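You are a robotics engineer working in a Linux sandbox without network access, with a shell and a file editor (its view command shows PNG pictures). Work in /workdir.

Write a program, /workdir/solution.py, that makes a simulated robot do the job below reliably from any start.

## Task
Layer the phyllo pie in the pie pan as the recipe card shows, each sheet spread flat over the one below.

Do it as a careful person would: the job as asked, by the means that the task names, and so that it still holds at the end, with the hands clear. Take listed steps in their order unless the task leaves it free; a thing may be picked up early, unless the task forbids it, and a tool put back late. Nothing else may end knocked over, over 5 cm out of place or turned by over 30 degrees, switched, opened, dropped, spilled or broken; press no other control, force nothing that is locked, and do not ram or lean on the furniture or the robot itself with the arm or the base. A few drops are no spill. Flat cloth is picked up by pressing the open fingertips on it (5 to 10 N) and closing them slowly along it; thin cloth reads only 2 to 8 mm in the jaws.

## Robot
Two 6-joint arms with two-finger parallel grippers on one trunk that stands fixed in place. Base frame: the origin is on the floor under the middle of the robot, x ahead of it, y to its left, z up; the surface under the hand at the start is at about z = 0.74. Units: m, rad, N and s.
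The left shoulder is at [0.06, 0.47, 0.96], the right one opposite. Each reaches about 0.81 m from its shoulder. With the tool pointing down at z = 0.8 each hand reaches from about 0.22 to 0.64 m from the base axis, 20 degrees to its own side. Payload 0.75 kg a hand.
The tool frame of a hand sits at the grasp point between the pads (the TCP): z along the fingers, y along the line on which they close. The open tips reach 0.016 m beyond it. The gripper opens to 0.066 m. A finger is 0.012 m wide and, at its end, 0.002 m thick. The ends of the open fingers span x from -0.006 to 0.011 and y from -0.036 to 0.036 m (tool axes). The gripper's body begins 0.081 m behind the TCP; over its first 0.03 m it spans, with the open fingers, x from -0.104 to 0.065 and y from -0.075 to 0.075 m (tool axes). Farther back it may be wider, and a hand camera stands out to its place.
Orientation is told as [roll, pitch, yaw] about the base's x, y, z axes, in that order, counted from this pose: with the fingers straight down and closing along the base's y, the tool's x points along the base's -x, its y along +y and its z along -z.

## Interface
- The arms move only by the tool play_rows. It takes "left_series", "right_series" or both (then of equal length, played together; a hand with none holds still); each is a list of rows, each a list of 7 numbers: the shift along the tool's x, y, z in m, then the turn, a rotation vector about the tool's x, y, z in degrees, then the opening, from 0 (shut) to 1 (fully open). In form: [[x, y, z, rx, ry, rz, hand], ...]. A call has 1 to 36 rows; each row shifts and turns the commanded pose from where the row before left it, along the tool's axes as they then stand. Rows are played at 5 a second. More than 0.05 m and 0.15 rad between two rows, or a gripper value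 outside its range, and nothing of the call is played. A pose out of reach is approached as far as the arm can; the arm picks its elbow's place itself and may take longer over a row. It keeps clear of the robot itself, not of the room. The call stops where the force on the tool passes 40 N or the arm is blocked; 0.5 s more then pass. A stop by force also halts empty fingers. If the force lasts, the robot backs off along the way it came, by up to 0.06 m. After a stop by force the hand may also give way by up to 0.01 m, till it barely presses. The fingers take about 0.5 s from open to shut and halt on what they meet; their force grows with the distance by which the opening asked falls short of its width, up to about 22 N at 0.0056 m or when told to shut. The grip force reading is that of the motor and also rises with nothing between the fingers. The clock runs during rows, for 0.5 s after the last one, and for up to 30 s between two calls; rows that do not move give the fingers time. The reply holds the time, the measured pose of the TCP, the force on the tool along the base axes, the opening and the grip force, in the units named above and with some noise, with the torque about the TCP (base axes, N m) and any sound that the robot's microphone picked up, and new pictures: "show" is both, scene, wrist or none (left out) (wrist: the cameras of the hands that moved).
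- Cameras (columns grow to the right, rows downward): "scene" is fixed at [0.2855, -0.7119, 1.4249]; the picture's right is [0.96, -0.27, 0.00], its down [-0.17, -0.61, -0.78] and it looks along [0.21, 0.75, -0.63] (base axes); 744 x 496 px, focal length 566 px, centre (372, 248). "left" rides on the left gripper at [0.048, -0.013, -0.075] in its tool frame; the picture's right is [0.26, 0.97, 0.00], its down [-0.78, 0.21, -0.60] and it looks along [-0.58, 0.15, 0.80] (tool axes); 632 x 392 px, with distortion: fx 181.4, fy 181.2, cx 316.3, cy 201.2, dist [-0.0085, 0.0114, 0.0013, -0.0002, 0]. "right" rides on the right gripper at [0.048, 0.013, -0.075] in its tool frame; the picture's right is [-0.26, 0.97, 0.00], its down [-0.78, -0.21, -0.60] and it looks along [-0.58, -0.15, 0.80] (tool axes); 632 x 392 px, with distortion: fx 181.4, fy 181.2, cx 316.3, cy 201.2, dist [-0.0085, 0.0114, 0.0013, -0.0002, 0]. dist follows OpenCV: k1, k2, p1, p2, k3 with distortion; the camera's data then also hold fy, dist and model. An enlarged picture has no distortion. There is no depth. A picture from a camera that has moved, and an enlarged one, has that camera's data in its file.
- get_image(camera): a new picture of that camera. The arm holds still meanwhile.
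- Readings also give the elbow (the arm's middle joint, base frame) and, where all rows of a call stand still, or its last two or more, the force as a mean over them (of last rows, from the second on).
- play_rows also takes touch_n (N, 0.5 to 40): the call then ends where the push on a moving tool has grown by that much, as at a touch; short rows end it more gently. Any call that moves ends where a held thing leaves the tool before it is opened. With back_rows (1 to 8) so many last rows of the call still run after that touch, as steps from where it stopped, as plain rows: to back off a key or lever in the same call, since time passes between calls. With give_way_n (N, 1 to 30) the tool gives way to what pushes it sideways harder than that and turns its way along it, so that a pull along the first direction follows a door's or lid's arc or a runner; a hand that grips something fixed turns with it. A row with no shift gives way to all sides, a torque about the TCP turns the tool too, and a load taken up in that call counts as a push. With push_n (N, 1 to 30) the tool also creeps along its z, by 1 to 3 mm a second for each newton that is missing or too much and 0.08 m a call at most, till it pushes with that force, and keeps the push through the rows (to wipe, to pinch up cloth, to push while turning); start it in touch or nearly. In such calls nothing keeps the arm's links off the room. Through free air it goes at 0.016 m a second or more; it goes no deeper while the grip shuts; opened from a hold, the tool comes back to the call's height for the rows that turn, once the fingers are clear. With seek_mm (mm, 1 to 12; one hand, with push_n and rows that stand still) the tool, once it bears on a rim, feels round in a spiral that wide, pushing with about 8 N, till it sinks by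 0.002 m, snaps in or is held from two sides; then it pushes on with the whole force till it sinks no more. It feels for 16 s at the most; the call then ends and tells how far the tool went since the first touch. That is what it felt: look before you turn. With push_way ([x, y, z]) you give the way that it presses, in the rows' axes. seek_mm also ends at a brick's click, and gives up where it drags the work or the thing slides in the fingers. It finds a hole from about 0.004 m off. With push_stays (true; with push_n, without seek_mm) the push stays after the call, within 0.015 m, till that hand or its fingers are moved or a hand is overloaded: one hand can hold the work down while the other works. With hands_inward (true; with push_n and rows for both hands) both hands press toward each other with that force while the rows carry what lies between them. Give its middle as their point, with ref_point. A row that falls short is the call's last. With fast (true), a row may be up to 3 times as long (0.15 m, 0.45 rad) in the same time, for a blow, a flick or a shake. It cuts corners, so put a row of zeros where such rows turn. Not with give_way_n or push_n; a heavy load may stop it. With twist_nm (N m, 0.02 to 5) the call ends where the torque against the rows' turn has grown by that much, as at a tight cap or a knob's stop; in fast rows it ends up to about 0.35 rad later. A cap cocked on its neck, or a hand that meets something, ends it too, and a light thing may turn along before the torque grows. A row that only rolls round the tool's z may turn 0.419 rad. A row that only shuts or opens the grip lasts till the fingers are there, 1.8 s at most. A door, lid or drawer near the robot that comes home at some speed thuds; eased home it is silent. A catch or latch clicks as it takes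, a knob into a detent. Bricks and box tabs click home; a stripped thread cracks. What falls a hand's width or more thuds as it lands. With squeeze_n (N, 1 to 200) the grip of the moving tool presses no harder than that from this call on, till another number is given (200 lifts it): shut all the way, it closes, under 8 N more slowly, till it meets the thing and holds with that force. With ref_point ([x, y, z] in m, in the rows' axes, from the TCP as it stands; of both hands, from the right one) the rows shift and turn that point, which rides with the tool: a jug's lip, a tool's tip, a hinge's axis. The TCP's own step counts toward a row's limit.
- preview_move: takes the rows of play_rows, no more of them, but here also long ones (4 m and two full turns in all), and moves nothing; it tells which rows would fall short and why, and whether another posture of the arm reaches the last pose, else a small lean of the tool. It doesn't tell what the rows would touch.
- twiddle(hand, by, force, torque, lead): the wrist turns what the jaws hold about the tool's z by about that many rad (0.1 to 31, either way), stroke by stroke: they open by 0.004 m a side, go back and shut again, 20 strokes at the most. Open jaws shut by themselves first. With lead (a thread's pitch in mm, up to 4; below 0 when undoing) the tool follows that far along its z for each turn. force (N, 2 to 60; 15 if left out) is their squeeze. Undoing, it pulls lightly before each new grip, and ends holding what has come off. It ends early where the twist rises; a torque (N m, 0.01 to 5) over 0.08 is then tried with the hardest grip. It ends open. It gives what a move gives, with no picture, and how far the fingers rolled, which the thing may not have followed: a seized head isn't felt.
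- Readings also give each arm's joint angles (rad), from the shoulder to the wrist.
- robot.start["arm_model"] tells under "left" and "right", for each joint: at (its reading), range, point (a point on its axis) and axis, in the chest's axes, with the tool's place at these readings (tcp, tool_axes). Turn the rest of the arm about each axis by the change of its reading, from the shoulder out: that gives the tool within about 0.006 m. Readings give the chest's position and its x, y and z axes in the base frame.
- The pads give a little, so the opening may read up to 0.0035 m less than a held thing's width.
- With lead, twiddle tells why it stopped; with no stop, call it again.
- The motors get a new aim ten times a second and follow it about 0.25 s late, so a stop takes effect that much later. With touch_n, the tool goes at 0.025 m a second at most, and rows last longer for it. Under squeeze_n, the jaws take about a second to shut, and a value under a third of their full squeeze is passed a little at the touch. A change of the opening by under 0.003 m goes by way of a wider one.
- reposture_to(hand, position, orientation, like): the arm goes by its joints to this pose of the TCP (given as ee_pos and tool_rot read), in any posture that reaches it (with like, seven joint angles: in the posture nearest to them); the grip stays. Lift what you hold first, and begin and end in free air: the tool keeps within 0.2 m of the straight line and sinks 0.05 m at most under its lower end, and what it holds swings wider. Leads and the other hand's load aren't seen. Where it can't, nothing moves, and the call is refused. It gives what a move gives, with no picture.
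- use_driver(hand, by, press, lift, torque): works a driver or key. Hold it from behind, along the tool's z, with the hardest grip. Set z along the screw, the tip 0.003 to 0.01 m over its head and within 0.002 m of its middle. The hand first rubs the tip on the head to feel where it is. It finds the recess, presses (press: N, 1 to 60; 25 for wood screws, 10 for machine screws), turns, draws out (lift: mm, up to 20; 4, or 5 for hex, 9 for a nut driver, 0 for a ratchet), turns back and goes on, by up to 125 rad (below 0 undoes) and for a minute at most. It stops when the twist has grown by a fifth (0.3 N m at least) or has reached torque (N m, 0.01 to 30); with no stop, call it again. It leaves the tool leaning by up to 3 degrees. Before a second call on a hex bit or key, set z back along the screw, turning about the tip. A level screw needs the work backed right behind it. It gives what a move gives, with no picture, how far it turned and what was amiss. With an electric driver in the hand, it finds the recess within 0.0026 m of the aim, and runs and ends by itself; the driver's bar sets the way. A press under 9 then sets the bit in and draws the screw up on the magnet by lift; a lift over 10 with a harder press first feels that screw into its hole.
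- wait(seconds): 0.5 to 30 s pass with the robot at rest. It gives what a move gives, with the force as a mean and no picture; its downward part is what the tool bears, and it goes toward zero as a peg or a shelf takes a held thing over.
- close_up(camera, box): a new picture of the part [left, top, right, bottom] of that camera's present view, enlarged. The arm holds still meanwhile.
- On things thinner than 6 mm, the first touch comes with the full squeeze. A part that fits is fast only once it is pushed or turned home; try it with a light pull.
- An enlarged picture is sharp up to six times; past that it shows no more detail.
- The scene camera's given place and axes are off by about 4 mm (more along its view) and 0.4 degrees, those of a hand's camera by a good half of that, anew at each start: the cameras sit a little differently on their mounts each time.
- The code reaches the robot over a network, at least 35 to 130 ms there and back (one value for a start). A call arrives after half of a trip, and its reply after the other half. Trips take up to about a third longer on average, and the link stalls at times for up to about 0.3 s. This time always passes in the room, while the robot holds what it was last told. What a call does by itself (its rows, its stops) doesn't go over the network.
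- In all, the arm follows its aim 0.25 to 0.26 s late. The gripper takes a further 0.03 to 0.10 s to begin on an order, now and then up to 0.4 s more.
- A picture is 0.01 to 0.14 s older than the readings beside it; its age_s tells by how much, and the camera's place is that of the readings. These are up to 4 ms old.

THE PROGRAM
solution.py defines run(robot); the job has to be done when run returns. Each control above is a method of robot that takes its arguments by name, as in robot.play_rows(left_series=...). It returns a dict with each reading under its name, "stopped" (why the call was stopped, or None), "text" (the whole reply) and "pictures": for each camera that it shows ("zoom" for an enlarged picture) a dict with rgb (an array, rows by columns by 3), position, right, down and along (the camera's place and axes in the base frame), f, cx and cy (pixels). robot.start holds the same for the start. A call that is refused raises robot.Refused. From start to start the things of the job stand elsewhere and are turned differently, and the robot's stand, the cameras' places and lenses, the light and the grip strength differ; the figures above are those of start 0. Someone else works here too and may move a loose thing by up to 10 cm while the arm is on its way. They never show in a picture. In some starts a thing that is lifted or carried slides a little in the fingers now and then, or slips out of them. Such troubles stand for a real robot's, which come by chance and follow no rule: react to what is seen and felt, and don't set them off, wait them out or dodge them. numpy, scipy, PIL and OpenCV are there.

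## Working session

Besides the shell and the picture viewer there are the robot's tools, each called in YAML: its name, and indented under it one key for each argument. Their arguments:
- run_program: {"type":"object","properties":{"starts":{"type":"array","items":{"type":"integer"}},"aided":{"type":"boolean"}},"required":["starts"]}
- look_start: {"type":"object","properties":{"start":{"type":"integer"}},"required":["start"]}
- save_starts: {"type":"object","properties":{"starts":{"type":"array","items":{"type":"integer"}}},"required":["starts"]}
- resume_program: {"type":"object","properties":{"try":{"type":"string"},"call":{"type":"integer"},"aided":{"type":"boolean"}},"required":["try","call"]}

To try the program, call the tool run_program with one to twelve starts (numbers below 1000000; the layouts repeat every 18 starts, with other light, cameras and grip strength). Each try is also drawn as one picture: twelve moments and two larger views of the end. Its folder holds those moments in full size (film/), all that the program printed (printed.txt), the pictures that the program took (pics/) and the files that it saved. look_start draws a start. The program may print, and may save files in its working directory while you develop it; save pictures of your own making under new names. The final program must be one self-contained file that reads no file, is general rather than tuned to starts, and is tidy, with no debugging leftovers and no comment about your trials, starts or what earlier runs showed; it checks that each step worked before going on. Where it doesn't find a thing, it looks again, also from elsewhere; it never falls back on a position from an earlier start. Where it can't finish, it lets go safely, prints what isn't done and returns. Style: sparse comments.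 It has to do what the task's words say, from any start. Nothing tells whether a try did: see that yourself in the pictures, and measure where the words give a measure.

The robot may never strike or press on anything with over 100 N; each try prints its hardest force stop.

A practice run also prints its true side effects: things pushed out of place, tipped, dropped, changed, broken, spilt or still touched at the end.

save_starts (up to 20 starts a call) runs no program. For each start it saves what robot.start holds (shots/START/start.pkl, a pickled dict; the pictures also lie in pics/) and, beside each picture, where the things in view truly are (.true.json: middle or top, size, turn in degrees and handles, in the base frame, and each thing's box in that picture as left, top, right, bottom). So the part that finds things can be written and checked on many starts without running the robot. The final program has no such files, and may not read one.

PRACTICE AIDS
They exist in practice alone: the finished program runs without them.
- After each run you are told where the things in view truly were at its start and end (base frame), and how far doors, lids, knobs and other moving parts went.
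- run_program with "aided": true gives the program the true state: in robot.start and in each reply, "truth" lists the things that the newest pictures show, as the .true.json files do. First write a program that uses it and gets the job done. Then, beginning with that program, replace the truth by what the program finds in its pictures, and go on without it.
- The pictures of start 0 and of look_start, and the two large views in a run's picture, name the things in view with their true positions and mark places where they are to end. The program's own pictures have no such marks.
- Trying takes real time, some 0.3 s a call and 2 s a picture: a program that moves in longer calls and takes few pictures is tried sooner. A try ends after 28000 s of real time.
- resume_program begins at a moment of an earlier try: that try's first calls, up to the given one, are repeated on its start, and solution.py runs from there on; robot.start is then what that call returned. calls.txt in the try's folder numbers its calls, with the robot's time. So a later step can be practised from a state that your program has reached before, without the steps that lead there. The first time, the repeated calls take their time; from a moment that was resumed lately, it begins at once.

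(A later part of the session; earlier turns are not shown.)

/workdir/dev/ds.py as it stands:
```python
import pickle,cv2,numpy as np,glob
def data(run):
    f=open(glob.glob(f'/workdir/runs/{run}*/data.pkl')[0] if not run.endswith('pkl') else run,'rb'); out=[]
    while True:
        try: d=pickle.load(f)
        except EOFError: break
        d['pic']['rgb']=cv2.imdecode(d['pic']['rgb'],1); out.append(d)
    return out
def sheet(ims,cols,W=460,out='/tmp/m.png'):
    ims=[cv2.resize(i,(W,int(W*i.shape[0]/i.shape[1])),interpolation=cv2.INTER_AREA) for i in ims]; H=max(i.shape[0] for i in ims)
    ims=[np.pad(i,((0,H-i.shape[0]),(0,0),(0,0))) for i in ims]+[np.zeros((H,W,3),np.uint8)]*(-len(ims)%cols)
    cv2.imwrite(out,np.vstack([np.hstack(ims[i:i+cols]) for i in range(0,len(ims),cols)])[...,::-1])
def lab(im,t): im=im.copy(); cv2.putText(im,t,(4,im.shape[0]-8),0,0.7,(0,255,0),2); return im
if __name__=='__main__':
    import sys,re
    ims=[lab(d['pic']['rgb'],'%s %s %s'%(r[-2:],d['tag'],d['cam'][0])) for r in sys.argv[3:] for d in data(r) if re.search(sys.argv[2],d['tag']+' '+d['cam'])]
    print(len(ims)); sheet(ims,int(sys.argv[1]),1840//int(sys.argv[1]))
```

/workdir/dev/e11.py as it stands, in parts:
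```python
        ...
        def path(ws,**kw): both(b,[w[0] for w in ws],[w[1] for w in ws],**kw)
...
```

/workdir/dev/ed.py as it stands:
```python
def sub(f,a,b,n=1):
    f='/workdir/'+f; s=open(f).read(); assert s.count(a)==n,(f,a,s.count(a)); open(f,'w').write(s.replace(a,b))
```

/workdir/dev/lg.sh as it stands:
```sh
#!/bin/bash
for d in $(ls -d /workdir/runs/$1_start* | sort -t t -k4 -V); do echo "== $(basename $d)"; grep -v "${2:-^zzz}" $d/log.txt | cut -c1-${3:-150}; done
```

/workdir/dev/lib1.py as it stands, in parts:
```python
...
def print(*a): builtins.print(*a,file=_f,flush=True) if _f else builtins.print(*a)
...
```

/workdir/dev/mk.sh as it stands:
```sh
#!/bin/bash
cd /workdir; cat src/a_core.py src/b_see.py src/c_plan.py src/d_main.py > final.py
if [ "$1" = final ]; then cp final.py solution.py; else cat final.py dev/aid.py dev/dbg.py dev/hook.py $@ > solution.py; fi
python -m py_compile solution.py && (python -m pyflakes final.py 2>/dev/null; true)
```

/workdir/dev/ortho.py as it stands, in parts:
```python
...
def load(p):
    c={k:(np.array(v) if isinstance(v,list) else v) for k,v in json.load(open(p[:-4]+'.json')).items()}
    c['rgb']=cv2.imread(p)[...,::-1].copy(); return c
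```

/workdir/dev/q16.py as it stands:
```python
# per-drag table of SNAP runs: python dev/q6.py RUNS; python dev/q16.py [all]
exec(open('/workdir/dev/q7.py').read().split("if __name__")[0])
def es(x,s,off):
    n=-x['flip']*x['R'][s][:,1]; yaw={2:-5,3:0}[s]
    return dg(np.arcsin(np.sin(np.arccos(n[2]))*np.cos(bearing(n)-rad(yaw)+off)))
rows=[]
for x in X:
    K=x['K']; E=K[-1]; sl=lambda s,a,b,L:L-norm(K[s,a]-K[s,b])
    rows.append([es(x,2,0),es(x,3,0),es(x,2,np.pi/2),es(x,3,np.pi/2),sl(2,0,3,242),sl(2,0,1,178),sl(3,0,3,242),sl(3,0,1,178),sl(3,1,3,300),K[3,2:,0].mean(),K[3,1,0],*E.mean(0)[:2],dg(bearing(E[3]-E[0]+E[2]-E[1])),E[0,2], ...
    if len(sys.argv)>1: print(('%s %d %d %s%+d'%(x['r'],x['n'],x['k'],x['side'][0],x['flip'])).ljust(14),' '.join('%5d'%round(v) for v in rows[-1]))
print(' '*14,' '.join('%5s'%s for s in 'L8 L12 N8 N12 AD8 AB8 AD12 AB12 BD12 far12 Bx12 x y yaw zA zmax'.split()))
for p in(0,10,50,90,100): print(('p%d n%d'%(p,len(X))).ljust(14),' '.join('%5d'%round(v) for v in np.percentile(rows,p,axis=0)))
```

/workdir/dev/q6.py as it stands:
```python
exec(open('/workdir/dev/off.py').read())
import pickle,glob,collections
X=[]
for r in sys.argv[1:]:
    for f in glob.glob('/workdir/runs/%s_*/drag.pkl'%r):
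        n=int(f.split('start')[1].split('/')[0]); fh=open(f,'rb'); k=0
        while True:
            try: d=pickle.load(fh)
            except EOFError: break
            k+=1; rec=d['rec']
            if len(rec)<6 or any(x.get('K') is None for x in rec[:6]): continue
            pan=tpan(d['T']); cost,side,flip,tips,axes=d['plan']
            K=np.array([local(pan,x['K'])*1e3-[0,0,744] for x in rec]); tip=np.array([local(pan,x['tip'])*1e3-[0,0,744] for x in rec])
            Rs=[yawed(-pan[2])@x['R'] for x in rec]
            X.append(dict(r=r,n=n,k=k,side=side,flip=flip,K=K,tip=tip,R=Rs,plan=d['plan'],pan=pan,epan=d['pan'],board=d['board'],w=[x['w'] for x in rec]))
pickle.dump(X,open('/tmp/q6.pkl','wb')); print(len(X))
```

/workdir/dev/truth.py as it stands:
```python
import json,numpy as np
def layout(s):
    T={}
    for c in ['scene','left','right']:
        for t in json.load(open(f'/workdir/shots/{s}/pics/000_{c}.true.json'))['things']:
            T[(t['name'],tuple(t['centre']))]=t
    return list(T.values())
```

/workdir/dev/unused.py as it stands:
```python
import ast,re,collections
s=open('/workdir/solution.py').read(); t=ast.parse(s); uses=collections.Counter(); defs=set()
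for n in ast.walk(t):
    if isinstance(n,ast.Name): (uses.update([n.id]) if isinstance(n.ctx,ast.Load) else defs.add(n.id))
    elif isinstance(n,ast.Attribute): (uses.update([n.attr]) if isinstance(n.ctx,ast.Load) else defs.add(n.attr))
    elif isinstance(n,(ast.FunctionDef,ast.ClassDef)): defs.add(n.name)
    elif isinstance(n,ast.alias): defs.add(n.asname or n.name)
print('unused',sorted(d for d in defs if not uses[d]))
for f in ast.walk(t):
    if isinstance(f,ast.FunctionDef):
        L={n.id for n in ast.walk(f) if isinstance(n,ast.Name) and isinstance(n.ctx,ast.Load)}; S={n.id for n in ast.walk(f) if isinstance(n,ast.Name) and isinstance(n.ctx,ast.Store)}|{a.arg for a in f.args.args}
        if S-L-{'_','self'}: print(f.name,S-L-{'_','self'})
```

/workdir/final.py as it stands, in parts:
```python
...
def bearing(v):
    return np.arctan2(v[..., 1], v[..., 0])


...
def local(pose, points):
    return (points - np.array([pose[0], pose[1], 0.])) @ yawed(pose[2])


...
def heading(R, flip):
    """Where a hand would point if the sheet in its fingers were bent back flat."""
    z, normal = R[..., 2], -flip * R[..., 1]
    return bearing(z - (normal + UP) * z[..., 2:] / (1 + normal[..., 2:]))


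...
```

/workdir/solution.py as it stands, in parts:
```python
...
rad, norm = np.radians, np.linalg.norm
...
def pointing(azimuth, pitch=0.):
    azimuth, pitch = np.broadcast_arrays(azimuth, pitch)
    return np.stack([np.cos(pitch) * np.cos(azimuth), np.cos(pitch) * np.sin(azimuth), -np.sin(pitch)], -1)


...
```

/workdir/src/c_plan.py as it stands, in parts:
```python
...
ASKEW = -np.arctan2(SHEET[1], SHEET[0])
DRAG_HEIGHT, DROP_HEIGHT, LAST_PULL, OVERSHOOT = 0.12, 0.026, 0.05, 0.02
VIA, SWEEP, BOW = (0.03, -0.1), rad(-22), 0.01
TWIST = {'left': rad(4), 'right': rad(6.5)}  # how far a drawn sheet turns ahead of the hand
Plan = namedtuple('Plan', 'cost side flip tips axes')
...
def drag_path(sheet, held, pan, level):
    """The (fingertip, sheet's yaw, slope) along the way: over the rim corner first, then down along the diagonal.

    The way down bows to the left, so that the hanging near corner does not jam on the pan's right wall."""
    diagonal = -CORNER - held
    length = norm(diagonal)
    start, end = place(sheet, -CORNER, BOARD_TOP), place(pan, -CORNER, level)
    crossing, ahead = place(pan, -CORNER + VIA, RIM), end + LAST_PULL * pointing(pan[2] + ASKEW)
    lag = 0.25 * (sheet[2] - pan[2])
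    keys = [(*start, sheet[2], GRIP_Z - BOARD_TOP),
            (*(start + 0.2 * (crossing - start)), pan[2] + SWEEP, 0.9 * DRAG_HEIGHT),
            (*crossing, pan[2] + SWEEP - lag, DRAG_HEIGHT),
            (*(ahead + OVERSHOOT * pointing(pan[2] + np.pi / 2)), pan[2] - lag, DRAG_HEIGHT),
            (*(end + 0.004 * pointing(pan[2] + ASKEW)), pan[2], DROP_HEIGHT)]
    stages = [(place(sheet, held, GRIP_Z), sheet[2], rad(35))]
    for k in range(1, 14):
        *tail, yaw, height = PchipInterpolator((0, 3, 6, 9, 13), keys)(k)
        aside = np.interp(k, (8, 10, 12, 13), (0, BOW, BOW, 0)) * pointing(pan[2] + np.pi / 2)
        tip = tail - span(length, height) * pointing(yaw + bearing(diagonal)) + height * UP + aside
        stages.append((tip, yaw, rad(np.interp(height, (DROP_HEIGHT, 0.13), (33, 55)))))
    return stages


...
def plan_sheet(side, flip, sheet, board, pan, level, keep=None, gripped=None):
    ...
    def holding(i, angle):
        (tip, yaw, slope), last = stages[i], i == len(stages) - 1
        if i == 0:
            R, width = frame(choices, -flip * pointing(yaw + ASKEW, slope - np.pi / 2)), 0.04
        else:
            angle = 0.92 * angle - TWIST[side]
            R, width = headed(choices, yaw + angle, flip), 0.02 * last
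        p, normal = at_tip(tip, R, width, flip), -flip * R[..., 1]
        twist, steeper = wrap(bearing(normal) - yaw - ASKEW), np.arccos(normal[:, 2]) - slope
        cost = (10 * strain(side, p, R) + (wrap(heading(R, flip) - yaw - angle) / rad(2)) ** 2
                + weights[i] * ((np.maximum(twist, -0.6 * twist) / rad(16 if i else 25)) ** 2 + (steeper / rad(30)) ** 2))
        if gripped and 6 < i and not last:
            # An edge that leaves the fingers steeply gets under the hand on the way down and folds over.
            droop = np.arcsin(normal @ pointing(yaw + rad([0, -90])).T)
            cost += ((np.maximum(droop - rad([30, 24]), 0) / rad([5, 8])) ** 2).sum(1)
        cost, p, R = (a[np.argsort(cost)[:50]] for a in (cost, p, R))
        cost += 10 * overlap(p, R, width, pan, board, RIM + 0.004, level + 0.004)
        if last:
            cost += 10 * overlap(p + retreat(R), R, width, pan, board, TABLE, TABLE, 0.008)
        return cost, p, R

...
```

run_program:
  starts: [51,87,110,47,43,36,53,41,39,46,50,44]
  aided: true

```text
start 51: the program ran to its end; ended at 272 s after 163 calls; force stops 0; side effects: none; picture: runs/071_start51/film.png
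truly, at the start (base frame, m): half phyllo sheet middle [0.429, -0.299, 0.77], its own corners [[0.291, -0.24, 0.763], [0.333, -0.413, 0.763], [0.568, -0.357, 0.77], [0.526, -0.184, 0.77]], 100% lying open; half phyllo sheet middle [0.421, -0.265, 0.77], its own corners [[0.284, -0.206, 0.762], [0.324, -0.379, 0.763], [0.56, -0.323, 0.771], [0.518, -0.15, 0.77]], 100% lying open; half phyllo sheet middle [0.413, -0.231, 0.77], its own corners [[0.275, -0.172, 0.762], [0.316, -0.345, 0.764], [0.552, -0.289, 0.771], [0.51, -0.116, 0.77]], 100% lying open; butter pat middle [0.603, 0.35, 0.751], turned 75.0 degrees; butter pat middle [0.307, 0.343, 0.745], turned -123.0 degrees; feta slice middle [0.409, 0.363, 0.753], turned 157.0 degrees; feta slice middle [0.528, 0.264, 0.753], turned 94.0 degrees; pie pan middle [0.444, 0.071, 0.752], turned -94.0 degrees; dough board middle [0.44, -0.26, 0.755], turned -77.0 degrees; filling board middle [0.489, 0.357, 0.744], turned -115.0 degrees
truly, at the end (base frame, m): half phyllo sheet middle [0.447, 0.074, 0.756], its own corners [[0.328, 0.162, 0.772], [0.326, -0.013, 0.752], [0.567, -0.015, 0.746], [0.568, 0.162, 0.747]], 100% lying open; half phyllo sheet middle [0.438, 0.073, 0.749], its own corners [[0.322, 0.162, 0.765], [0.316, -0.011, 0.753], [0.555, -0.02, 0.749], [0.56, 0.158, 0.748]], 100% lying open; half phyllo sheet middle [0.453, 0.065, 0.744], its own corners [[0.34, 0.157, 0.758], [0.326, -0.016, 0.744], [0.569, -0.031, 0.744], [0.579, 0.146, 0.744]], 100% lying open; pie pan middle [0.444, 0.071, 0.752], turned -94.0 degrees
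The pie is layered.

start 87: the program ran to its end; ended at 290 s after 185 calls; force stops 0; side effects: none; picture: runs/071_start87/film.png
truly, at the start (base frame, m): half phyllo sheet middle [0.429, -0.299, 0.77], its own corners [[0.291, -0.24, 0.763], [0.333, -0.413, 0.763], [0.568, -0.357, 0.77], [0.526, -0.184, 0.77]], 100% lying open; half phyllo sheet middle [0.421, -0.265, 0.77], its own corners [[0.284, -0.206, 0.762], [0.324, -0.379, 0.763], [0.56, -0.323, 0.771], [0.518, -0.15, 0.77]], 100% lying open; half phyllo sheet middle [0.413, -0.231, 0.77], its own corners [[0.275, -0.172, 0.762], [0.316, -0.345, 0.764], [0.552, -0.289, 0.771], [0.51, -0.116, 0.77]], 100% lying open; butter pat middle [0.603, 0.35, 0.751], turned 75.0 degrees; butter pat middle [0.307, 0.343, 0.745], turned -123.0 degrees; feta slice middle [0.409, 0.363, 0.753], turned 157.0 degrees; feta slice middle [0.528, 0.264, 0.753], turned 94.0 degrees; pie pan middle [0.444, 0.071, 0.752], turned -94.0 degrees; filling board middle [0.489, 0.357, 0.744], turned -115.0 degrees; dough board middle [0.44, -0.26, 0.755], turned -77.0 degrees; recipe card middle [0.767, 0.033, 0.873], turned -90.0 degrees
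truly, at the end (base frame, m): half phyllo sheet middle [0.441, 0.077, 0.756], its own corners [[0.326, 0.17, 0.772], [0.315, -0.004, 0.749], [0.556, -0.019, 0.745], [0.567, 0.157, 0.748]], 100% lying open; half phyllo sheet middle [0.437, 0.066, 0.75], its own corners [[0.333, 0.168, 0.771], [0.303, 0.0, 0.749], [0.539, -0.041, 0.744], [0.57, 0.133, 0.745]], 100% lying open; half phyllo sheet middle [0.449, 0.069, 0.745], its own corners [[0.331, 0.154, 0.764], [0.326, -0.018, 0.744], [0.569, -0.021, 0.744], [0.572, 0.157, 0.744]], 100% lying open; pie pan middle [0.444, 0.071, 0.752], turned -94.0 degrees
The pie is layered.

start 110: the program ran to its end; ended at 258 s after 164 calls; force stops 0; side effects: none; picture: runs/071_start110/film.png
truly, at the start (base frame, m): half phyllo sheet middle [0.453, -0.386, 0.77], its own corners [[0.372, -0.26, 0.763], [0.309, -0.427, 0.763], [0.536, -0.512, 0.77], [0.598, -0.345, 0.77]], 100% lying open; half phyllo sheet middle [0.465, -0.353, 0.77], its own corners [[0.384, -0.228, 0.762], [0.321, -0.394, 0.763], [0.548, -0.479, 0.771], [0.61, -0.312, 0.77]], 100% lying open; half phyllo sheet middle [0.478, -0.32, 0.77], its own corners [[0.396, -0.195, 0.762], [0.333, -0.361, 0.764], [0.56, -0.446, 0.771], [0.622, -0.279, 0.77]], 100% lying open; butter pat middle [0.304, 0.285, 0.745], turned 121.0 degrees; butter pat middle [0.556, 0.136, 0.753], turned 13.0 degrees; feta slice middle [0.357, 0.146, 0.751], turned -82.0 degrees; feta slice middle [0.428, 0.342, 0.75], turned -125.0 degrees; pie pan middle [0.455, -0.034, 0.752], turned -90.0 degrees; filling board middle [0.489, 0.208, 0.744], turned -97.0 degrees; dough board middle [0.484, -0.36, 0.755], turned -111.0 degrees
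truly, at the end (base frame, m): half phyllo sheet middle [0.455, -0.044, 0.755], its own corners [[0.342, 0.052, 0.767], [0.33, -0.123, 0.745], [0.569, -0.141, 0.749], [0.581, 0.035, 0.745]], 100% lying open; half phyllo sheet middle [0.454, -0.044, 0.748], its own corners [[0.352, 0.052, 0.753], [0.329, -0.122, 0.744], [0.566, -0.141, 0.749], [0.578, 0.036, 0.745]], 100% lying open; half phyllo sheet middle [0.465, -0.044, 0.744], its own corners [[0.35, 0.052, 0.752], [0.339, -0.126, 0.744], [0.581, -0.139, 0.744], [0.591, 0.039, 0.744]], 100% lying open; pie pan middle [0.455, -0.034, 0.752], turned -90.0 degrees
The pie is layered.

start 47: the program ran to its end; ended at 266 s after 167 calls; force stops 0; side effects: none; picture: runs/071_start47/film.png
truly, at the start (base frame, m): half phyllo sheet middle [0.527, -0.33, 0.77], its own corners [[0.388, -0.275, 0.763], [0.433, -0.447, 0.763], [0.667, -0.385, 0.77], [0.622, -0.213, 0.77]], 100% lying open; half phyllo sheet middle [0.518, -0.297, 0.77], its own corners [[0.379, -0.241, 0.762], [0.424, -0.413, 0.763], [0.658, -0.352, 0.771], [0.613, -0.179, 0.77]], 100% lying open; half phyllo sheet middle [0.509, -0.263, 0.77], its own corners [[0.37, -0.207, 0.762], [0.415, -0.379, 0.764], [0.649, -0.318, 0.771], [0.604, -0.146, 0.77]], 100% lying open; butter pat middle [0.554, 0.422, 0.745], turned 11.0 degrees; butter pat middle [0.571, 0.327, 0.753], turned 43.0 degrees; feta slice middle [0.344, 0.305, 0.745], turned -21.0 degrees; feta slice middle [0.44, 0.23, 0.753], turned 20.0 degrees; pie pan middle [0.472, 0.032, 0.752], turned -88.0 degrees; filling board middle [0.5, 0.27, 0.744], turned -90.0 degrees; dough board middle [0.538, -0.291, 0.755], turned -75.0 degrees
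truly, at the end (base frame, m): half phyllo sheet middle [0.482, 0.048, 0.755], its own corners [[0.35, 0.114, 0.756], [0.378, -0.059, 0.746], [0.615, -0.017, 0.765], [0.584, 0.147, 0.764]], 100% lying open; half phyllo sheet middle [0.471, 0.029, 0.748], its own corners [[0.353, 0.113, 0.753], [0.356, -0.064, 0.745], [0.593, -0.055, 0.745], [0.584, 0.123, 0.745]], 100% lying open; half phyllo sheet middle [0.478, 0.023, 0.744], its own corners [[0.356, 0.108, 0.745], [0.359, -0.07, 0.744], [0.602, -0.063, 0.744], [0.597, 0.115, 0.744]], 100% lying open; pie pan middle [0.471, 0.034, 0.752], turned -88.0 degrees
The pie is layered.

start 43: the program ran to its end; ended at 307 s after 184 calls; force stops 0; side effects: none; picture: runs/071_start43/film.png
truly, at the start (base frame, m): half phyllo sheet middle [0.467, -0.316, 0.77], its own corners [[0.326, -0.266, 0.763], [0.378, -0.436, 0.763], [0.609, -0.366, 0.77], [0.558, -0.196, 0.77]], 100% lying open; half phyllo sheet middle [0.457, -0.283, 0.77], its own corners [[0.317, -0.232, 0.762], [0.367, -0.403, 0.763], [0.599, -0.333, 0.771], [0.548, -0.163, 0.77]], 100% lying open; half phyllo sheet middle [0.447, -0.249, 0.77], its own corners [[0.306, -0.199, 0.762], [0.357, -0.369, 0.764], [0.589, -0.299, 0.771], [0.538, -0.129, 0.77]], 100% lying open; butter pat middle [0.365, 0.248, 0.745], turned 52.0 degrees; butter pat middle [0.49, 0.256, 0.753], turned -131.0 degrees; feta slice middle [0.443, 0.485, 0.745], turned 97.0 degrees; feta slice middle [0.648, 0.344, 0.75], turned -1.0 degrees; pie pan middle [0.434, 0.039, 0.752], turned -84.0 degrees; filling board middle [0.524, 0.347, 0.744], turned -82.0 degrees; dough board middle [0.476, -0.277, 0.755], turned -73.0 degrees
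truly, at the end (base frame, m): half phyllo sheet middle [0.425, 0.033, 0.755], its own corners [[0.304, 0.104, 0.782], [0.312, -0.064, 0.744], [0.552, -0.045, 0.744], [0.538, 0.13, 0.745]], 100% lying open; half phyllo sheet middle [0.43, 0.046, 0.748], its own corners [[0.302, 0.11, 0.765], [0.328, -0.061, 0.745], [0.561, -0.023, 0.745], [0.532, 0.153, 0.744]], 100% lying open; half phyllo sheet middle [0.434, 0.039, 0.744], its own corners [[0.303, 0.111, 0.751], [0.324, -0.065, 0.744], [0.565, -0.035, 0.744], [0.543, 0.142, 0.744]], 100% lying open; pie pan middle [0.434, 0.039, 0.752], turned -84.0 degrees
The pie is layered.

start 36: the program ran to its end; ended at 278 s after 179 calls; force stops 0; side effects: none; picture: runs/071_start36/film.png
truly, at the start (base frame, m): half phyllo sheet middle [0.427, -0.329, 0.77], its own corners [[0.341, -0.206, 0.763], [0.284, -0.375, 0.763], [0.514, -0.452, 0.77], [0.57, -0.283, 0.77]], 100% lying open; half phyllo sheet middle [0.438, -0.296, 0.77], its own corners [[0.352, -0.173, 0.762], [0.295, -0.342, 0.763], [0.525, -0.419, 0.771], [0.581, -0.25, 0.77]], 100% lying open; half phyllo sheet middle [0.449, -0.263, 0.77], its own corners [[0.363, -0.14, 0.762], [0.306, -0.309, 0.764], [0.536, -0.385, 0.771], [0.592, -0.217, 0.77]], 100% lying open; butter pat middle [0.549, 0.219, 0.753], turned -139.0 degrees; butter pat middle [0.591, 0.323, 0.749], turned 65.0 degrees; feta slice middle [0.331, 0.189, 0.745], turned 46.0 degrees; feta slice middle [0.307, 0.293, 0.745], turned -49.0 degrees; pie pan middle [0.462, -0.002, 0.752], turned -89.0 degrees; filling board middle [0.48, 0.272, 0.744], turned -65.0 degrees; dough board middle [0.457, -0.302, 0.755], turned -109.0 degrees
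truly, at the end (base frame, m): half phyllo sheet middle [0.458, -0.012, 0.756], its own corners [[0.344, 0.083, 0.766], [0.335, -0.092, 0.745], [0.571, -0.107, 0.756], [0.585, 0.067, 0.748]], 100% lying open; half phyllo sheet middle [0.456, -0.012, 0.748], its own corners [[0.342, 0.083, 0.745], [0.333, -0.094, 0.745], [0.567, -0.107, 0.753], [0.579, 0.069, 0.75]], 100% lying open; half phyllo sheet middle [0.459, -0.013, 0.744], its own corners [[0.335, 0.072, 0.745], [0.34, -0.106, 0.744], [0.583, -0.098, 0.744], [0.576, 0.079, 0.744]], 100% lying open; pie pan middle [0.461, -0.001, 0.752], turned -89.0 degrees
The pie is layered.

start 53: the program ran to its end; ended at 272 s after 165 calls; force stops 0; side effects: none; picture: runs/071_start53/film.png
truly, at the start (base frame, m): half phyllo sheet middle [0.418, -0.413, 0.77], its own corners [[0.307, -0.313, 0.763], [0.289, -0.49, 0.763], [0.53, -0.514, 0.77], [0.548, -0.337, 0.77]], 100% lying open; half phyllo sheet middle [0.422, -0.379, 0.77], its own corners [[0.311, -0.278, 0.762], [0.293, -0.455, 0.763], [0.533, -0.48, 0.771], [0.551, -0.302, 0.77]], 100% lying open; half phyllo sheet middle [0.425, -0.344, 0.77], its own corners [[0.315, -0.243, 0.762], [0.296, -0.42, 0.764], [0.537, -0.445, 0.771], [0.555, -0.268, 0.77]], 100% lying open; butter pat middle [0.504, 0.109, 0.749], turned 24.0 degrees; butter pat middle [0.353, 0.167, 0.745], turned -41.0 degrees; feta slice middle [0.483, 0.372, 0.75], turned 106.0 degrees; feta slice middle [0.616, 0.34, 0.75], turned -137.0 degrees; pie pan middle [0.412, -0.073, 0.752], turned -96.0 degrees; dough board middle [0.442, -0.381, 0.755], turned -96.0 degrees; filling board middle [0.519, 0.228, 0.744], turned -103.0 degrees; recipe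 card middle [0.774, -0.138, 0.873], turned -77.0 degrees
truly, at the end (base frame, m): half phyllo sheet middle [0.413, -0.082, 0.755], its own corners [[0.301, 0.016, 0.748], [0.286, -0.16, 0.745], [0.525, -0.181, 0.747], [0.54, -0.005, 0.744]], 100% lying open; half phyllo sheet middle [0.41, -0.077, 0.749], its own corners [[0.302, 0.026, 0.75], [0.282, -0.15, 0.745], [0.517, -0.181, 0.748], [0.539, -0.004, 0.744]], 100% lying open; half phyllo sheet middle [0.415, -0.088, 0.744], its own corners [[0.308, 0.018, 0.749], [0.282, -0.158, 0.744], [0.522, -0.192, 0.751], [0.548, -0.018, 0.744]], 100% lying open; pie pan middle [0.412, -0.073, 0.752], turned -96.0 degrees
The pie is layered.

start 41: the program ran to its end; ended at 266 s after 166 calls; force stops 0; side effects: none; picture: runs/071_start41/film.png
truly, at the start (base frame, m): half phyllo sheet middle [0.387, -0.363, 0.77], its own corners [[0.263, -0.279, 0.763], [0.27, -0.457, 0.763], [0.512, -0.447, 0.77], [0.504, -0.269, 0.77]], 100% lying open; half phyllo sheet middle [0.385, -0.328, 0.77], its own corners [[0.262, -0.244, 0.762], [0.269, -0.422, 0.763], [0.51, -0.412, 0.771], [0.503, -0.234, 0.77]], 100% lying open; half phyllo sheet middle [0.384, -0.293, 0.77], its own corners [[0.26, -0.209, 0.762], [0.267, -0.387, 0.764], [0.509, -0.377, 0.771], [0.501, -0.199, 0.77]], 100% lying open; butter pat middle [0.285, 0.137, 0.745], turned -105.0 degrees; butter pat middle [0.582, 0.34, 0.753], turned -33.0 degrees; feta slice middle [0.321, 0.291, 0.745], turned -64.0 degrees; feta slice middle [0.578, 0.145, 0.753], turned -166.0 degrees; pie pan middle [0.472, -0.051, 0.752], turned -90.0 degrees; dough board middle [0.405, -0.327, 0.755], turned -88.0 degrees; filling board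 middle [0.511, 0.243, 0.744], turned -91.0 degrees
truly, at the end (base frame, m): half phyllo sheet middle [0.461, -0.07, 0.758], its own corners [[0.368, 0.034, 0.782], [0.331, -0.133, 0.754], [0.564, -0.178, 0.769], [0.594, -0.006, 0.745]], 100% lying open; half phyllo sheet middle [0.482, -0.046, 0.749], its own corners [[0.357, 0.026, 0.764], [0.372, -0.146, 0.747], [0.609, -0.123, 0.744], [0.593, 0.054, 0.745]], 100% lying open; half phyllo sheet middle [0.476, -0.065, 0.744], its own corners [[0.358, 0.028, 0.75], [0.351, -0.149, 0.744], [0.594, -0.157, 0.744], [0.6, 0.021, 0.744]], 100% lying open; pie pan middle [0.472, -0.051, 0.752], turned -90.0 degrees
The pie is layered.

start 39: the program ran to its end; ended at 278 s after 165 calls; force stops 0; side effects: none; picture: runs/071_start39/film.png
truly, at the start (base frame, m): half phyllo sheet middle [0.517, -0.382, 0.77], its own corners [[0.376, -0.333, 0.763], [0.429, -0.503, 0.763], [0.66, -0.431, 0.77], [0.607, -0.261, 0.77]], 100% lying open; half phyllo sheet middle [0.507, -0.349, 0.77], its own corners [[0.366, -0.299, 0.762], [0.418, -0.469, 0.763], [0.649, -0.398, 0.771], [0.597, -0.228, 0.77]], 100% lying open; half phyllo sheet middle [0.497, -0.315, 0.77], its own corners [[0.356, -0.266, 0.762], [0.408, -0.436, 0.764], [0.639, -0.364, 0.771], [0.586, -0.194, 0.77]], 100% lying open; butter pat middle [0.624, 0.325, 0.753], turned 116.0 degrees; butter pat middle [0.519, 0.259, 0.753], turned 132.0 degrees; feta slice middle [0.625, 0.245, 0.753], turned 126.0 degrees; feta slice middle [0.362, 0.304, 0.745], turned -155.0 degrees; pie pan middle [0.516, -0.031, 0.752], turned -88.0 degrees; dough board middle [0.526, -0.343, 0.755], turned -73.0 degrees; filling board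 middle [0.553, 0.24, 0.744], turned -85.0 degrees
truly, at the end (base frame, m): half phyllo sheet middle [0.516, -0.034, 0.755], its own corners [[0.391, 0.044, 0.775], [0.402, -0.129, 0.745], [0.642, -0.114, 0.745], [0.629, 0.062, 0.744]], 100% lying open; half phyllo sheet middle [0.517, -0.041, 0.748], its own corners [[0.403, 0.044, 0.769], [0.397, -0.127, 0.744], [0.635, -0.132, 0.744], [0.638, 0.046, 0.745]], 100% lying open; half phyllo sheet middle [0.527, -0.034, 0.745], its own corners [[0.405, 0.043, 0.764], [0.411, -0.13, 0.744], [0.654, -0.116, 0.744], [0.642, 0.062, 0.744]], 100% lying open; pie pan middle [0.516, -0.031, 0.752], turned -88.0 degrees
The pie is layered.

start 46: the program ran to its end; ended at 272 s after 165 calls; force stops 0; side effects: none; picture: runs/071_start46/film.png
truly, at the start (base frame, m): half phyllo sheet middle [0.473, -0.261, 0.77], its own corners [[0.387, -0.138, 0.763], [0.33, -0.307, 0.763], [0.559, -0.385, 0.77], [0.616, -0.217, 0.77]], 100% lying open; half phyllo sheet middle [0.484, -0.228, 0.77], its own corners [[0.399, -0.105, 0.762], [0.341, -0.274, 0.763], [0.57, -0.352, 0.771], [0.628, -0.183, 0.77]], 100% lying open; half phyllo sheet middle [0.495, -0.195, 0.77], its own corners [[0.41, -0.072, 0.762], [0.352, -0.24, 0.764], [0.581, -0.319, 0.771], [0.639, -0.15, 0.77]], 100% lying open; butter pat middle [0.449, 0.283, 0.753], turned -161.0 degrees; butter pat middle [0.602, 0.287, 0.745], turned -123.0 degrees; feta slice middle [0.56, 0.393, 0.751], turned 132.0 degrees; feta slice middle [0.371, 0.487, 0.75], turned -51.0 degrees; pie pan middle [0.533, 0.085, 0.752], turned -97.0 degrees; filling board middle [0.441, 0.361, 0.744], turned -90.0 degrees; dough board middle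 [0.503, -0.235, 0.755], turned -109.0 degrees
truly, at the end (base frame, m): half phyllo sheet middle [0.538, 0.093, 0.756], its own corners [[0.419, 0.182, 0.754], [0.416, 0.007, 0.755], [0.656, 0.002, 0.744], [0.659, 0.178, 0.75]], 100% lying open; half phyllo sheet middle [0.528, 0.091, 0.75], its own corners [[0.419, 0.191, 0.756], [0.398, 0.018, 0.753], [0.636, -0.011, 0.751], [0.657, 0.165, 0.744]], 100% lying open; half phyllo sheet middle [0.537, 0.08, 0.744], its own corners [[0.425, 0.178, 0.744], [0.408, 0.002, 0.744], [0.65, -0.018, 0.744], [0.665, 0.159, 0.744]], 100% lying open; pie pan middle [0.533, 0.085, 0.752], turned -97.0 degrees
The pie is layered.

start 50: the program ran to its end; ended at 261 s after 163 calls; force stops 0; side effects: none; picture: runs/071_start50/film.png
truly, at the start (base frame, m): half phyllo sheet middle [0.446, -0.266, 0.77], its own corners [[0.336, -0.164, 0.763], [0.317, -0.341, 0.763], [0.557, -0.368, 0.77], [0.577, -0.191, 0.77]], 100% lying open; half phyllo sheet middle [0.45, -0.231, 0.77], its own corners [[0.34, -0.13, 0.762], [0.321, -0.306, 0.763], [0.561, -0.333, 0.771], [0.58, -0.156, 0.77]], 100% lying open; half phyllo sheet middle [0.454, -0.196, 0.77], its own corners [[0.344, -0.095, 0.762], [0.324, -0.272, 0.764], [0.565, -0.298, 0.771], [0.584, -0.121, 0.77]], 100% lying open; butter pat middle [0.394, 0.444, 0.745], turned 80.0 degrees; butter pat middle [0.581, 0.396, 0.753], turned 77.0 degrees; feta slice middle [0.667, 0.373, 0.752], turned 24.0 degrees; feta slice middle [0.436, 0.303, 0.75], turned -120.0 degrees; pie pan middle [0.509, 0.073, 0.752], turned -98.0 degrees; dough board middle [0.47, -0.233, 0.755], turned -96.0 degrees; filling board middle [0.56, 0.367, 0.744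], turned -81.0 degrees
truly, at the end (base frame, m): half phyllo sheet middle [0.512, 0.08, 0.756], its own corners [[0.397, 0.175, 0.756], [0.387, -0.002, 0.754], [0.626, -0.016, 0.746], [0.637, 0.161, 0.744]], 100% lying open; half phyllo sheet middle [0.513, 0.074, 0.748], its own corners [[0.402, 0.173, 0.75], [0.389, -0.004, 0.745], [0.623, -0.026, 0.747], [0.64, 0.151, 0.744]], 100% lying open; half phyllo sheet middle [0.504, 0.072, 0.744], its own corners [[0.398, 0.178, 0.744], [0.37, 0.004, 0.745], [0.609, -0.036, 0.744], [0.638, 0.14, 0.744]], 100% lying open; butter pat middle [0.502, 0.024, 0.749], turned 82.0 degrees; pie pan middle [0.509, 0.073, 0.752], turned -98.0 degrees
The pie is layered.

start 44: the program ran to its end; ended at 267 s after 165 calls; force stops 0; side effects: none; picture: runs/071_start44/film.png
truly, at the start (base frame, m): half phyllo sheet middle [0.523, -0.358, 0.77], its own corners [[0.407, -0.262, 0.763], [0.397, -0.44, 0.763], [0.639, -0.454, 0.77], [0.649, -0.276, 0.77]], 100% lying open; half phyllo sheet middle [0.525, -0.323, 0.77], its own corners [[0.41, -0.227, 0.762], [0.399, -0.405, 0.763], [0.641, -0.419, 0.771], [0.651, -0.241, 0.77]], 100% lying open; half phyllo sheet middle [0.526, -0.288, 0.77], its own corners [[0.412, -0.192, 0.762], [0.401, -0.37, 0.764], [0.643, -0.384, 0.771], [0.653, -0.206, 0.77]], 100% lying open; butter pat middle [0.358, 0.191, 0.75], turned -44.0 degrees; butter pat middle [0.405, 0.131, 0.753], turned -3.0 degrees; feta slice middle [0.404, 0.354, 0.75], turned 81.0 degrees; feta slice middle [0.526, 0.308, 0.753], turned -128.0 degrees; pie pan middle [0.506, -0.039, 0.752], turned -92.0 degrees; dough board middle [0.545, -0.324, 0.755], turned -93.0 degrees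; filling board middle [0.469, 0.235, 0.744], turned -81.0 degrees
truly, at the end (base frame, m): half phyllo sheet middle [0.503, -0.047, 0.754], its own corners [[0.386, 0.045, 0.761], [0.379, -0.13, 0.745], [0.62, -0.14, 0.745], [0.627, 0.036, 0.745]], 100% lying open; half phyllo sheet middle [0.504, -0.046, 0.748], its own corners [[0.393, 0.047, 0.762], [0.38, -0.128, 0.745], [0.619, -0.141, 0.744], [0.628, 0.037, 0.744]], 100% lying open; half phyllo sheet middle [0.506, -0.042, 0.744], its own corners [[0.384, 0.047, 0.746], [0.384, -0.131, 0.744], [0.627, -0.131, 0.744], [0.627, 0.047, 0.744]], 100% lying open; pie pan middle [0.506, -0.039, 0.752], turned -92.0 degrees
The pie is layered.
```

```bash
cd /workdir; export OMP_NUM_THREADS=1; python dev/q6.py 071; python dev/q16.py all; dev/lg.sh 071 '^room\|^butter t[0-9.]* c.*PUT\|^feta t[0-9.]* c.*PUT\|The pie\|OUTLOOK\|^end\|^sheet.*open 1.00' 140
```

```text
36
071 50 1 l+1      33    34    26    25    24    10    10     3     3   134  -110    -5    -2    -1     0     0
071 50 2 l+1      30    31    23    22    42     2    10     1     5   140   -96     7     2     3    11     1
071 50 3 l+1      34    34    26    25     6     6     5     2     1   138  -102     2     7     5    12    10
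071 47 1 r+1      26    36    49    33     3     1    27     2     8   140  -104     2   -10    -3     5     2
071 47 2 r+1      28    31    58    40     7     4    16     4     5   137  -109     3    -6     0    11     1
071 47 3 r+1      31    37    57    37     5     3    23     2     8   148   -83    11    12     7    12    21
071 110 1 r+1     34    30    20    27     5    10    10    24     1   114  -140     7    -8    -3    18     1
071 110 2 r+1     32    34    19    25     6    13    37    10    25   103  -119     1   -10    -5    14    13
071 110 3 r+1     31    31    17    25     1    10     4     5     7   129  -119     0   -10    -4    23     5
071 53 1 r+1      31    35    24    25    46     2    21     4     2   133  -115     4   -14    -2     4     7
071 53 2 r+1      35    28    25    34    46     4    13     3     3   136  -110     2    -3     0     5     2
071 53 3 r+1      35    39    25    27    45     1    14     2     3   140  -104     2    -9     1     4     3
071 43 1 r+1      29    31    47    33    31     2    19     2     1   134  -116     0    -1     1     7     0
071 43 2 r+1      24    34    45    32    12     7    17     2     3   138  -106    -1     7     4    17     1
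071 43 3 r+1      29    36    41    22     9     5     9     1     1   132  -114    -8    -7    -1    38     1
071 87 1 l+1      16    30    27    25     3    11    15     4     5   138  -105     6     3     3    17     0
071 87 2 r+1      30    38    45    48    60     2    27    18    10   121  -130    -6    -7    -5    29     4
071 87 3 r+1      30    37    45    49    27     8    20    10     2   133  -114    -3     5     1    28     5
071 46 1 l+1      32    31    15    23    24     9     5     4     3   138  -105     3     2     2    20     0
071 46 2 l+1      32    28    24    27    36    11     4    18    13   128  -111    -6     5     2    27     1
071 46 3 l+1      36    32    21    24    23     7     7     1     4   139   -92     4     8     6    10    11
071 39 1 r+1      32    31    50    31    34    -1    30     0    11   137   -89    12    -5     2    23     0
071 39 2 r+1      30    34    43    26     5     1    21     0     8   140  -102     4   -11    -3    24     1
071 39 3 r+1      30    33    45    31    31     3    12     1     6   135  -109     0    -3     2    31     1
071 44 1 r+1      34    34    26    27    40     2    11     1     0   136  -109     0    -3     2     2     0
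071 44 2 r+1      32    31    20    21    42     6     9     1     4   137  -106    -2    -7    -1    10     1
071 44 3 r+1      31    30    20    21    38     1     6     0     3   137  -106    -3    -8     0    17     1
071 51 1 l+1      28    30    31    24    19     3    22     1     6   142   -93    11    -3     1    16     0
071 51 2 r+1      30    39    47    42    32     3    12     3     4   132  -113    -6     0     3    20     1
071 51 3 r+1      29    38    45    49    24     5    13     8    11   139  -102     3     3     4    28     8
071 41 1 l+1      28    30    26    25    10     9    17     3     7   138  -103     3   -13    -2     1     0
071 41 2 r+1      35    28    42    34    25     2    18     2    10   145   -88    10     6     4    16     1
071 41 3 r+1      32    30    46    39     4     6    10     7    13   115  -135    -8   -20   -10    38    25
071 36 1 r+1      33    31    19    27     3     6     7     6     0   128  -120    -3   -12     1     0     0
071 36 2 r+1      32    33    24    18    13     8     6     0     2   135  -108    -5   -10    -4     0     9
071 36 3 r+1      32    28    23    19    16    13     9     0    20   119  -102    -2   -11    -5    22    12
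                  L8   L12    N8   N12   AD8   AB8  AD12  AB12  BD12 far12  Bx12     x     y   yaw    zA  zmax
p0 n36            16    28    15    18     1    -1     4     0     0   103  -140    -8   -20   -10     0     0
p10 n36           28    29    19    21     4     1     6     0     1   120  -119    -6   -12    -5     2     0
p50 n36           31    32    26    27    23     5    12     2     4   136  -107     2    -4     1    16     1
p90 n36           34    38    48    41    43    10    25    10    12   140   -93     8     6     4    28    11
p100 n36          36    39    58    49    60    13    37    24    25   148   -83    12    12     7    38    25
== 071_start110
== 071_start36
   look f BAD sup 0.17 err 45,24,1 pan 5,4,0 rest [0.3 0.1 0.3] [-1  0 -1]
feta t0 MISSED w 66.1
== 071_start39
== 071_start41
== 071_start43
   MSG 128 29close stopped in row 6 (left hand): the held thing left the tool; the commanded pose is now the measured one stopped in row 6 (
feta t9 MISSED w 27.4
== 071_start44
== 071_start46
== 071_start47
== 071_start50
== 071_start51
== 071_start53
== 071_start87
   MSG 111 25close stopped in row 5 (left hand): the held thing left the tool; the commanded pose is now the measured one stopped in row 5 (
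feta t0 MISSED w 32.5
   MSG 166 38close  right hand out of reach, approached as far as the arm can: row 22 (row 22: the arm would meet the robot's body; short by
```

```bash
cd /workdir; grep -h "MSG 166" runs/071_start87/log.txt | cut -c1-400; export OMP_NUM_THREADS=1; python - <<'E'
exec(open('/workdir/dev/off.py').read()); import pickle
X=pickle.load(open('/tmp/q6.pkl','rb')); dg=np.degrees
for x in X:
    if (x['n'],x['k']) in((110,1),(110,2),(41,3),(36,3)):
        print(x['n'],x['k'],[ (round(dg(bearing(-x['flip']*R[:,1]))),round(dg(np.arccos(-x['flip']*R[2,1]))),round(dg(heading(R,x['flip'])))) for R in x['R'][:5]]); print(x['K'].round().astype(int).reshape(len(x['K']),-1))
E
```

```text
   MSG 166 38close  right hand out of reach, approached as far as the arm can: row 22 (row 22: the arm would meet the robot's body; short by 0.004 m and 0.0 rad)
110 1 [(-54, 41, -41), (-59, 52, -49), (-36, 41, -28), (-43, 43, -25), (-47, 48, -28)]
[[ -62 -175   58 -122 -330   25  108 -409   27  166 -241   26]
 [   0 -130  158 -106 -197   38   83 -347   27  193 -209   37]
 [ -23   14  136 -112  -45    6   70 -194   -4  180  -77   54]
 [ -84   64   76 -140  -63    9   92 -118   23  136   52    2]
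 [-103   75   40 -121  -89    1  122 -103    0  132   75    0]
 [-107   87   18 -120  -89    1  122 -103    0  132   75    0]
 [-107   87   18 -120  -89    1  122 -103    0  132   75    0]]
110 2 [(-54, 39, -31), (-56, 48, -39), (-37, 38, -18), (-37, 44, -14), (-32, 42, -17)]
[[ -69 -202   58 -132 -359   23   96 -440   27  156 -272   26]
 [  -2 -141  157 -119 -213   54   69 -358   27  172 -213   26]
 [ -21   19  141 -110  -66   31   97 -183   -4  175  -29   18]
 [ -81   67   82 -119  -75    1   92 -107    3  115   68   23]
 [-103   81   43 -126  -86    0  111 -107    5  125   69   14]
 [-108   88   14 -123  -88    0  109 -108    9  127   68   12]
 [-108   88   14 -123  -88    0  109 -108    9  127   68   13]]
41 3 [(-32, 73, -29), (-60, 58, -59), (-59, 63, -43), (-51, 53, -37), (-43, 52, -37)]
[[-194 -234   59 -214 -400   29   29 -396   26   25 -218   26]
 [ -24 -115  148 -148 -186   44    4 -370   26  120 -241    2]
 [   1   38  143  -96  -14   11   35 -202   27  166  -83   21]
 [ -74   78   75 -135  -63    0   88 -151   26  141   14   14]
 [-104   83   42 -141  -80   11   91 -128   24  122   44    1]
 [-104   85   38 -141  -82   10   92 -128   25  122   45    1]
 [-104   85   38 -141  -82   10   92 -127   25  122   45    1]]
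36 3 [(-49, 40, -24), (-63, 48, -33), (-41, 41, -13), (-34, 34, -9), (-40, 40, -12)]
[[-123 -211   56 -183 -369   23   47 -447   26  103 -278   26]
 [ -32 -145  154 -138 -202   30   41 -363   26  146 -221   26]
 [ -25   22  140 -114  -61   29   96 -172   -4  167  -16   26]
 [ -92   71   75 -102  -96   14  109 -110   21  129   62    2]
 [-110   80   44 -130  -88    1  108 -108   12  125   65    5]
 [-116   86   21 -128  -89    1  108 -108   12  125   66    4]
 [-116   86   22 -128  -89    1  108 -108   12  125   66    4]]
```

View /workdir/runs/071_start41/film.png

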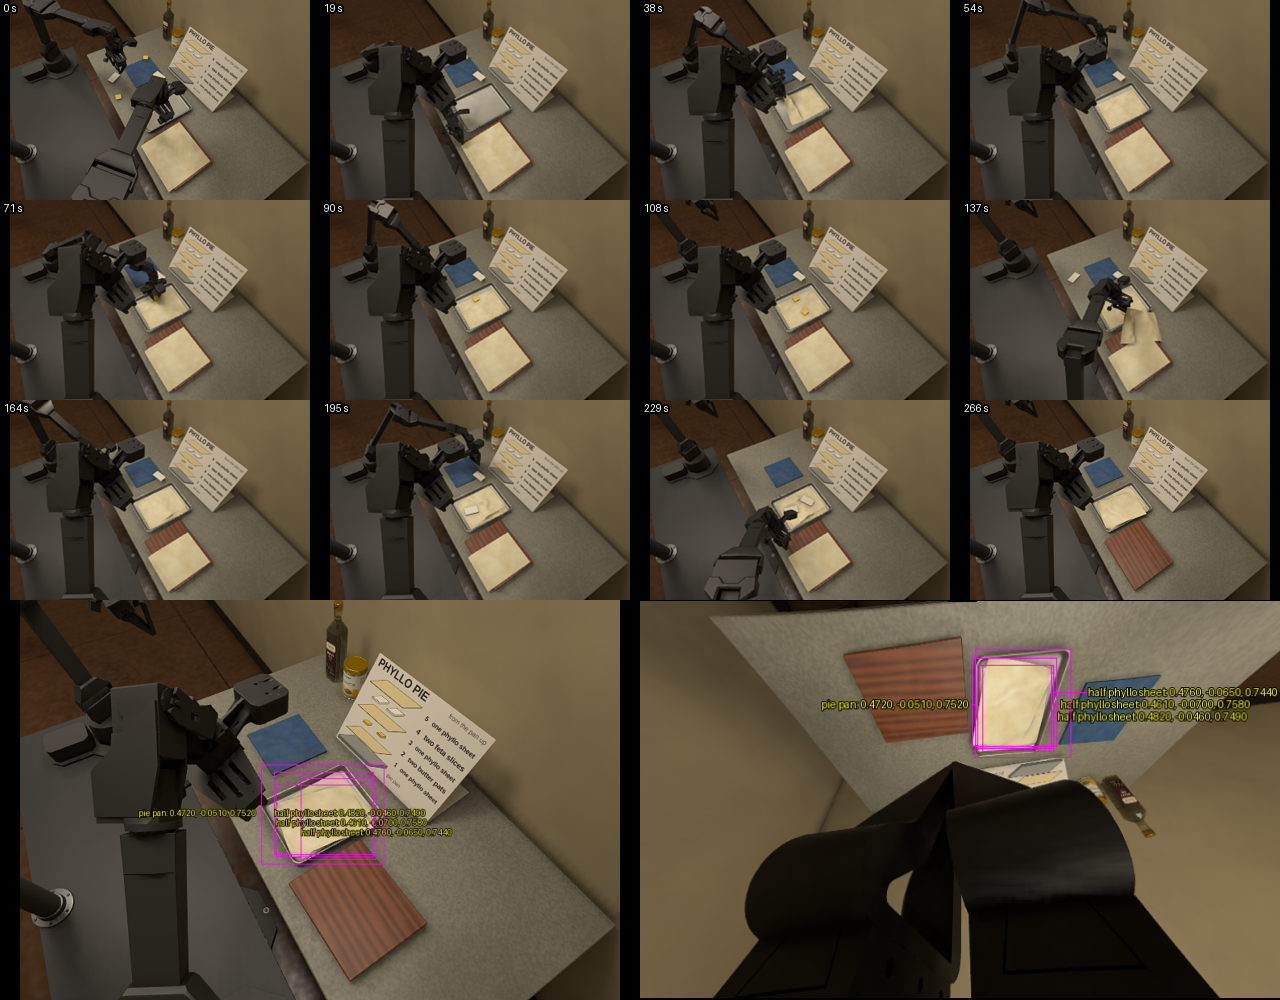

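```bash
cd /workdir && export OMP_NUM_THREADS=1; python dev/q6.py 070 071; cat > dev/q17.py <<'E'
exec(open('/workdir/dev/off.py').read()); import pickle
dg=np.degrees
for f in sys.argv[1:]:
    X=pickle.load(open(f,'rb')); print(f)
    for t in(('left',1),('left',-1),('right',1)):
        Y=[x for x in X if (x['side'],x['flip'])==t and x['r'] in('042','043','045','057','070','071') and abs(x['K'][-1].mean(0)[:2]).max()<35]
        M=np.array([[*x['K'][-1].mean(0)[:2],dg(bearing(x['K'][-1,3]-x['K'][-1,0]+x['K'][-1,2]-x['K'][-1,1])),*x['K'][-1,0],*x['tip'][4],*(local(x['pan'],x['plan'][3][-1])*1e3)[:2],*(local(x['pan'],np.r_[x['epan'][:2],0])*1e3)[:2]] for x in Y])
        print(t,len(Y),'x y yaw | A | tip | planned | pan error\n  ',M.mean(0),'\n  ',M.std(0))
E
python dev/q17.py /tmp/q6_old.pkl /tmp/q6.pkl
```

```text
48
/tmp/q6_old.pkl
('left', 1) 50 x y yaw | A | tip | planned | pan error
   [   0.6   -1.4   -0.5 -117.9   87.5   13.3  -98.9   68.8   31.7  -99.4   67.7   -0.2    3.3] 
   [6.3 6.1 3.5 5.7 3.5 9.6 5.1 3.4 4.1 4.8 2.9 4.4 2.9]
('left', -1) 7 x y yaw | A | tip | planned | pan error
   [  -2.5   -3.6    0.2 -122.6   84.4    7.7  -93.8   75.5   27.7  -94.9   74.8   -2.4    2.1] 
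   [2.4 5.1 2.  2.4 1.7 7.8 3.7 1.8 1.  4.3 2.  3.6 2. ]
('right', 1) 35 x y yaw | A | tip | planned | pan error
   [   0.3   -1.9    0.8 -119.8   84.    13.9  -91.    71.4   29.   -92.8   72.2    1.7    2.3] 
   [ 6.7  9.   4.   7.   6.3 10.7  7.9  4.2  5.7  6.   3.9  3.3  2.5]
/tmp/q6.pkl
('left', 1) 11 x y yaw | A | tip | planned | pan error
   [   4.1    0.     1.7 -117.8   83.7   12.6 -100.6   66.4   30.6 -100.7   66.3   -1.6    3.6] 
   [5.6 5.9 2.4 6.5 2.3 7.4 3.9 4.5 3.7 3.3 3.7 2.6 3.9]
('left', -1) 3 x y yaw | A | tip | planned | pan error
   [   1.3    2.8    3.3 -123.7   84.3   10.   -92.8   73.3   27.2  -93.    74.2   -2.7    0.7] 
   [1.7 2.3 2.1 1.2 2.6 2.4 2.  0.8 0.5 1.8 0.7 1.8 1.1]
('right', 1) 34 x y yaw | A | tip | planned | pan error
   [  -1.3   -6.3   -0.6 -119.4   82.5   15.6  -91.2   70.6   28.   -92.4   71.6    0.8    2. ] 
   [ 6.1  6.7  3.5  6.5  4.6 10.5  5.   5.1  3.9  4.8  5.   2.8  2.8]
```

```bash
cd /workdir && python - <<'E'
import sys; sys.path.insert(0,'dev')
from ed import sub
sub('src/c_plan.py',"TWIST = {'left': rad(4), 'right': rad(6.5)}  #","TWIST = rad(5)  #")
sub('src/c_plan.py',"TWIST[side]","TWIST")
sub('src/c_plan.py',"(*(end + 0.004 * pointing(pan[2] + ASKEW)), pan[2], DROP_HEIGHT)","(*(end + 0.003 * pointing(pan[2])), pan[2], DROP_HEIGHT)")
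E
dev/mk.sh final; awk 'length>120{print FILENAME": "FNR": "$0}' src/*.py; python dev/unused.py; grep -n '#' solution.py
```

```text
src/a_core.py: 20: SIZES = {'pan': (0.284, 0.219, RIM - TABLE), 'board': (*BOARD, 0.015), 'sheet': (*SHEET, 0.001), 'mat': (0.2, 0.2, 0.008),
src/b_see.py: 152:         return np.c_[points, self.underside(P) + self.thickness * ~(side_shows & (self.kind in SOLID_COLOURED))], normals
src/c_plan.py: 69:     return (edge - ENTRY * e + low, under + low, under + 0.002 * e + 0.766 * UP, edge + (BITE + 0.003) * e + GRIP_Z * UP)
src/c_plan.py: 124:                 + weights[i] * ((np.maximum(twist, -0.6 * twist) / rad(16 if i else 25)) ** 2 + (steeper / rad(30)) ** 2))
src/d_main.py: 113:         closing = [(at_tip(tip + 0.003 * UP * (w < 0.6), R, w * JAW, plan.flip), R, w) for w in (0.6, 0.45, 0.3, 0.15, 0.)]
src/d_main.py: 249:             cost = {(item, offset): best_grip(item, beside[item], self.pan.pose, self.board.pose, self.slot(offset)).cost
src/d_main.py: 251:             pairs = min((list(zip(items, order)) for order in permutations(free)), key=lambda ps: sum(map(cost.get, ps)))
unused ['_', 'run']
32:# ---------------------------------------------------------------- geometry
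152:# ---------------------------------------------------------------- arms
169:        # The offsets turn the hand by degrees, but hardly shift it while it points down.
286:# ---------------------------------------------------------------- seeing
288:# The fingers' silhouettes in the left camera, in focal lengths from the picture's centre.
369:        # Where red and green are overexposed, they are guessed from blue as if it were dough.
723:# ---------------------------------------------------------------- planning
730:TWIST = rad(5)  # how far a drawn sheet turns ahead of the hand
846:            # An edge that leaves the fingers steeply gets under the hand on the way down and folds over.
912:# ---------------------------------------------------------------- the job
914:# Where the hands look from: x, y, z, azimuth and pitch of the left hand, mirrored for the right.
917:# The feta lies beside the butter below it, not on top, where it would slide off.
991:    # ------------------------------------------------------------ sheets
1068:    # ------------------------------------------------------------ fillings
1110:            # So gentle a squeeze cannot shut fingertips that bear on the mat.
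1143:        if len(items) == len(unserved):  # white on white hardly shows in a bright picture
```

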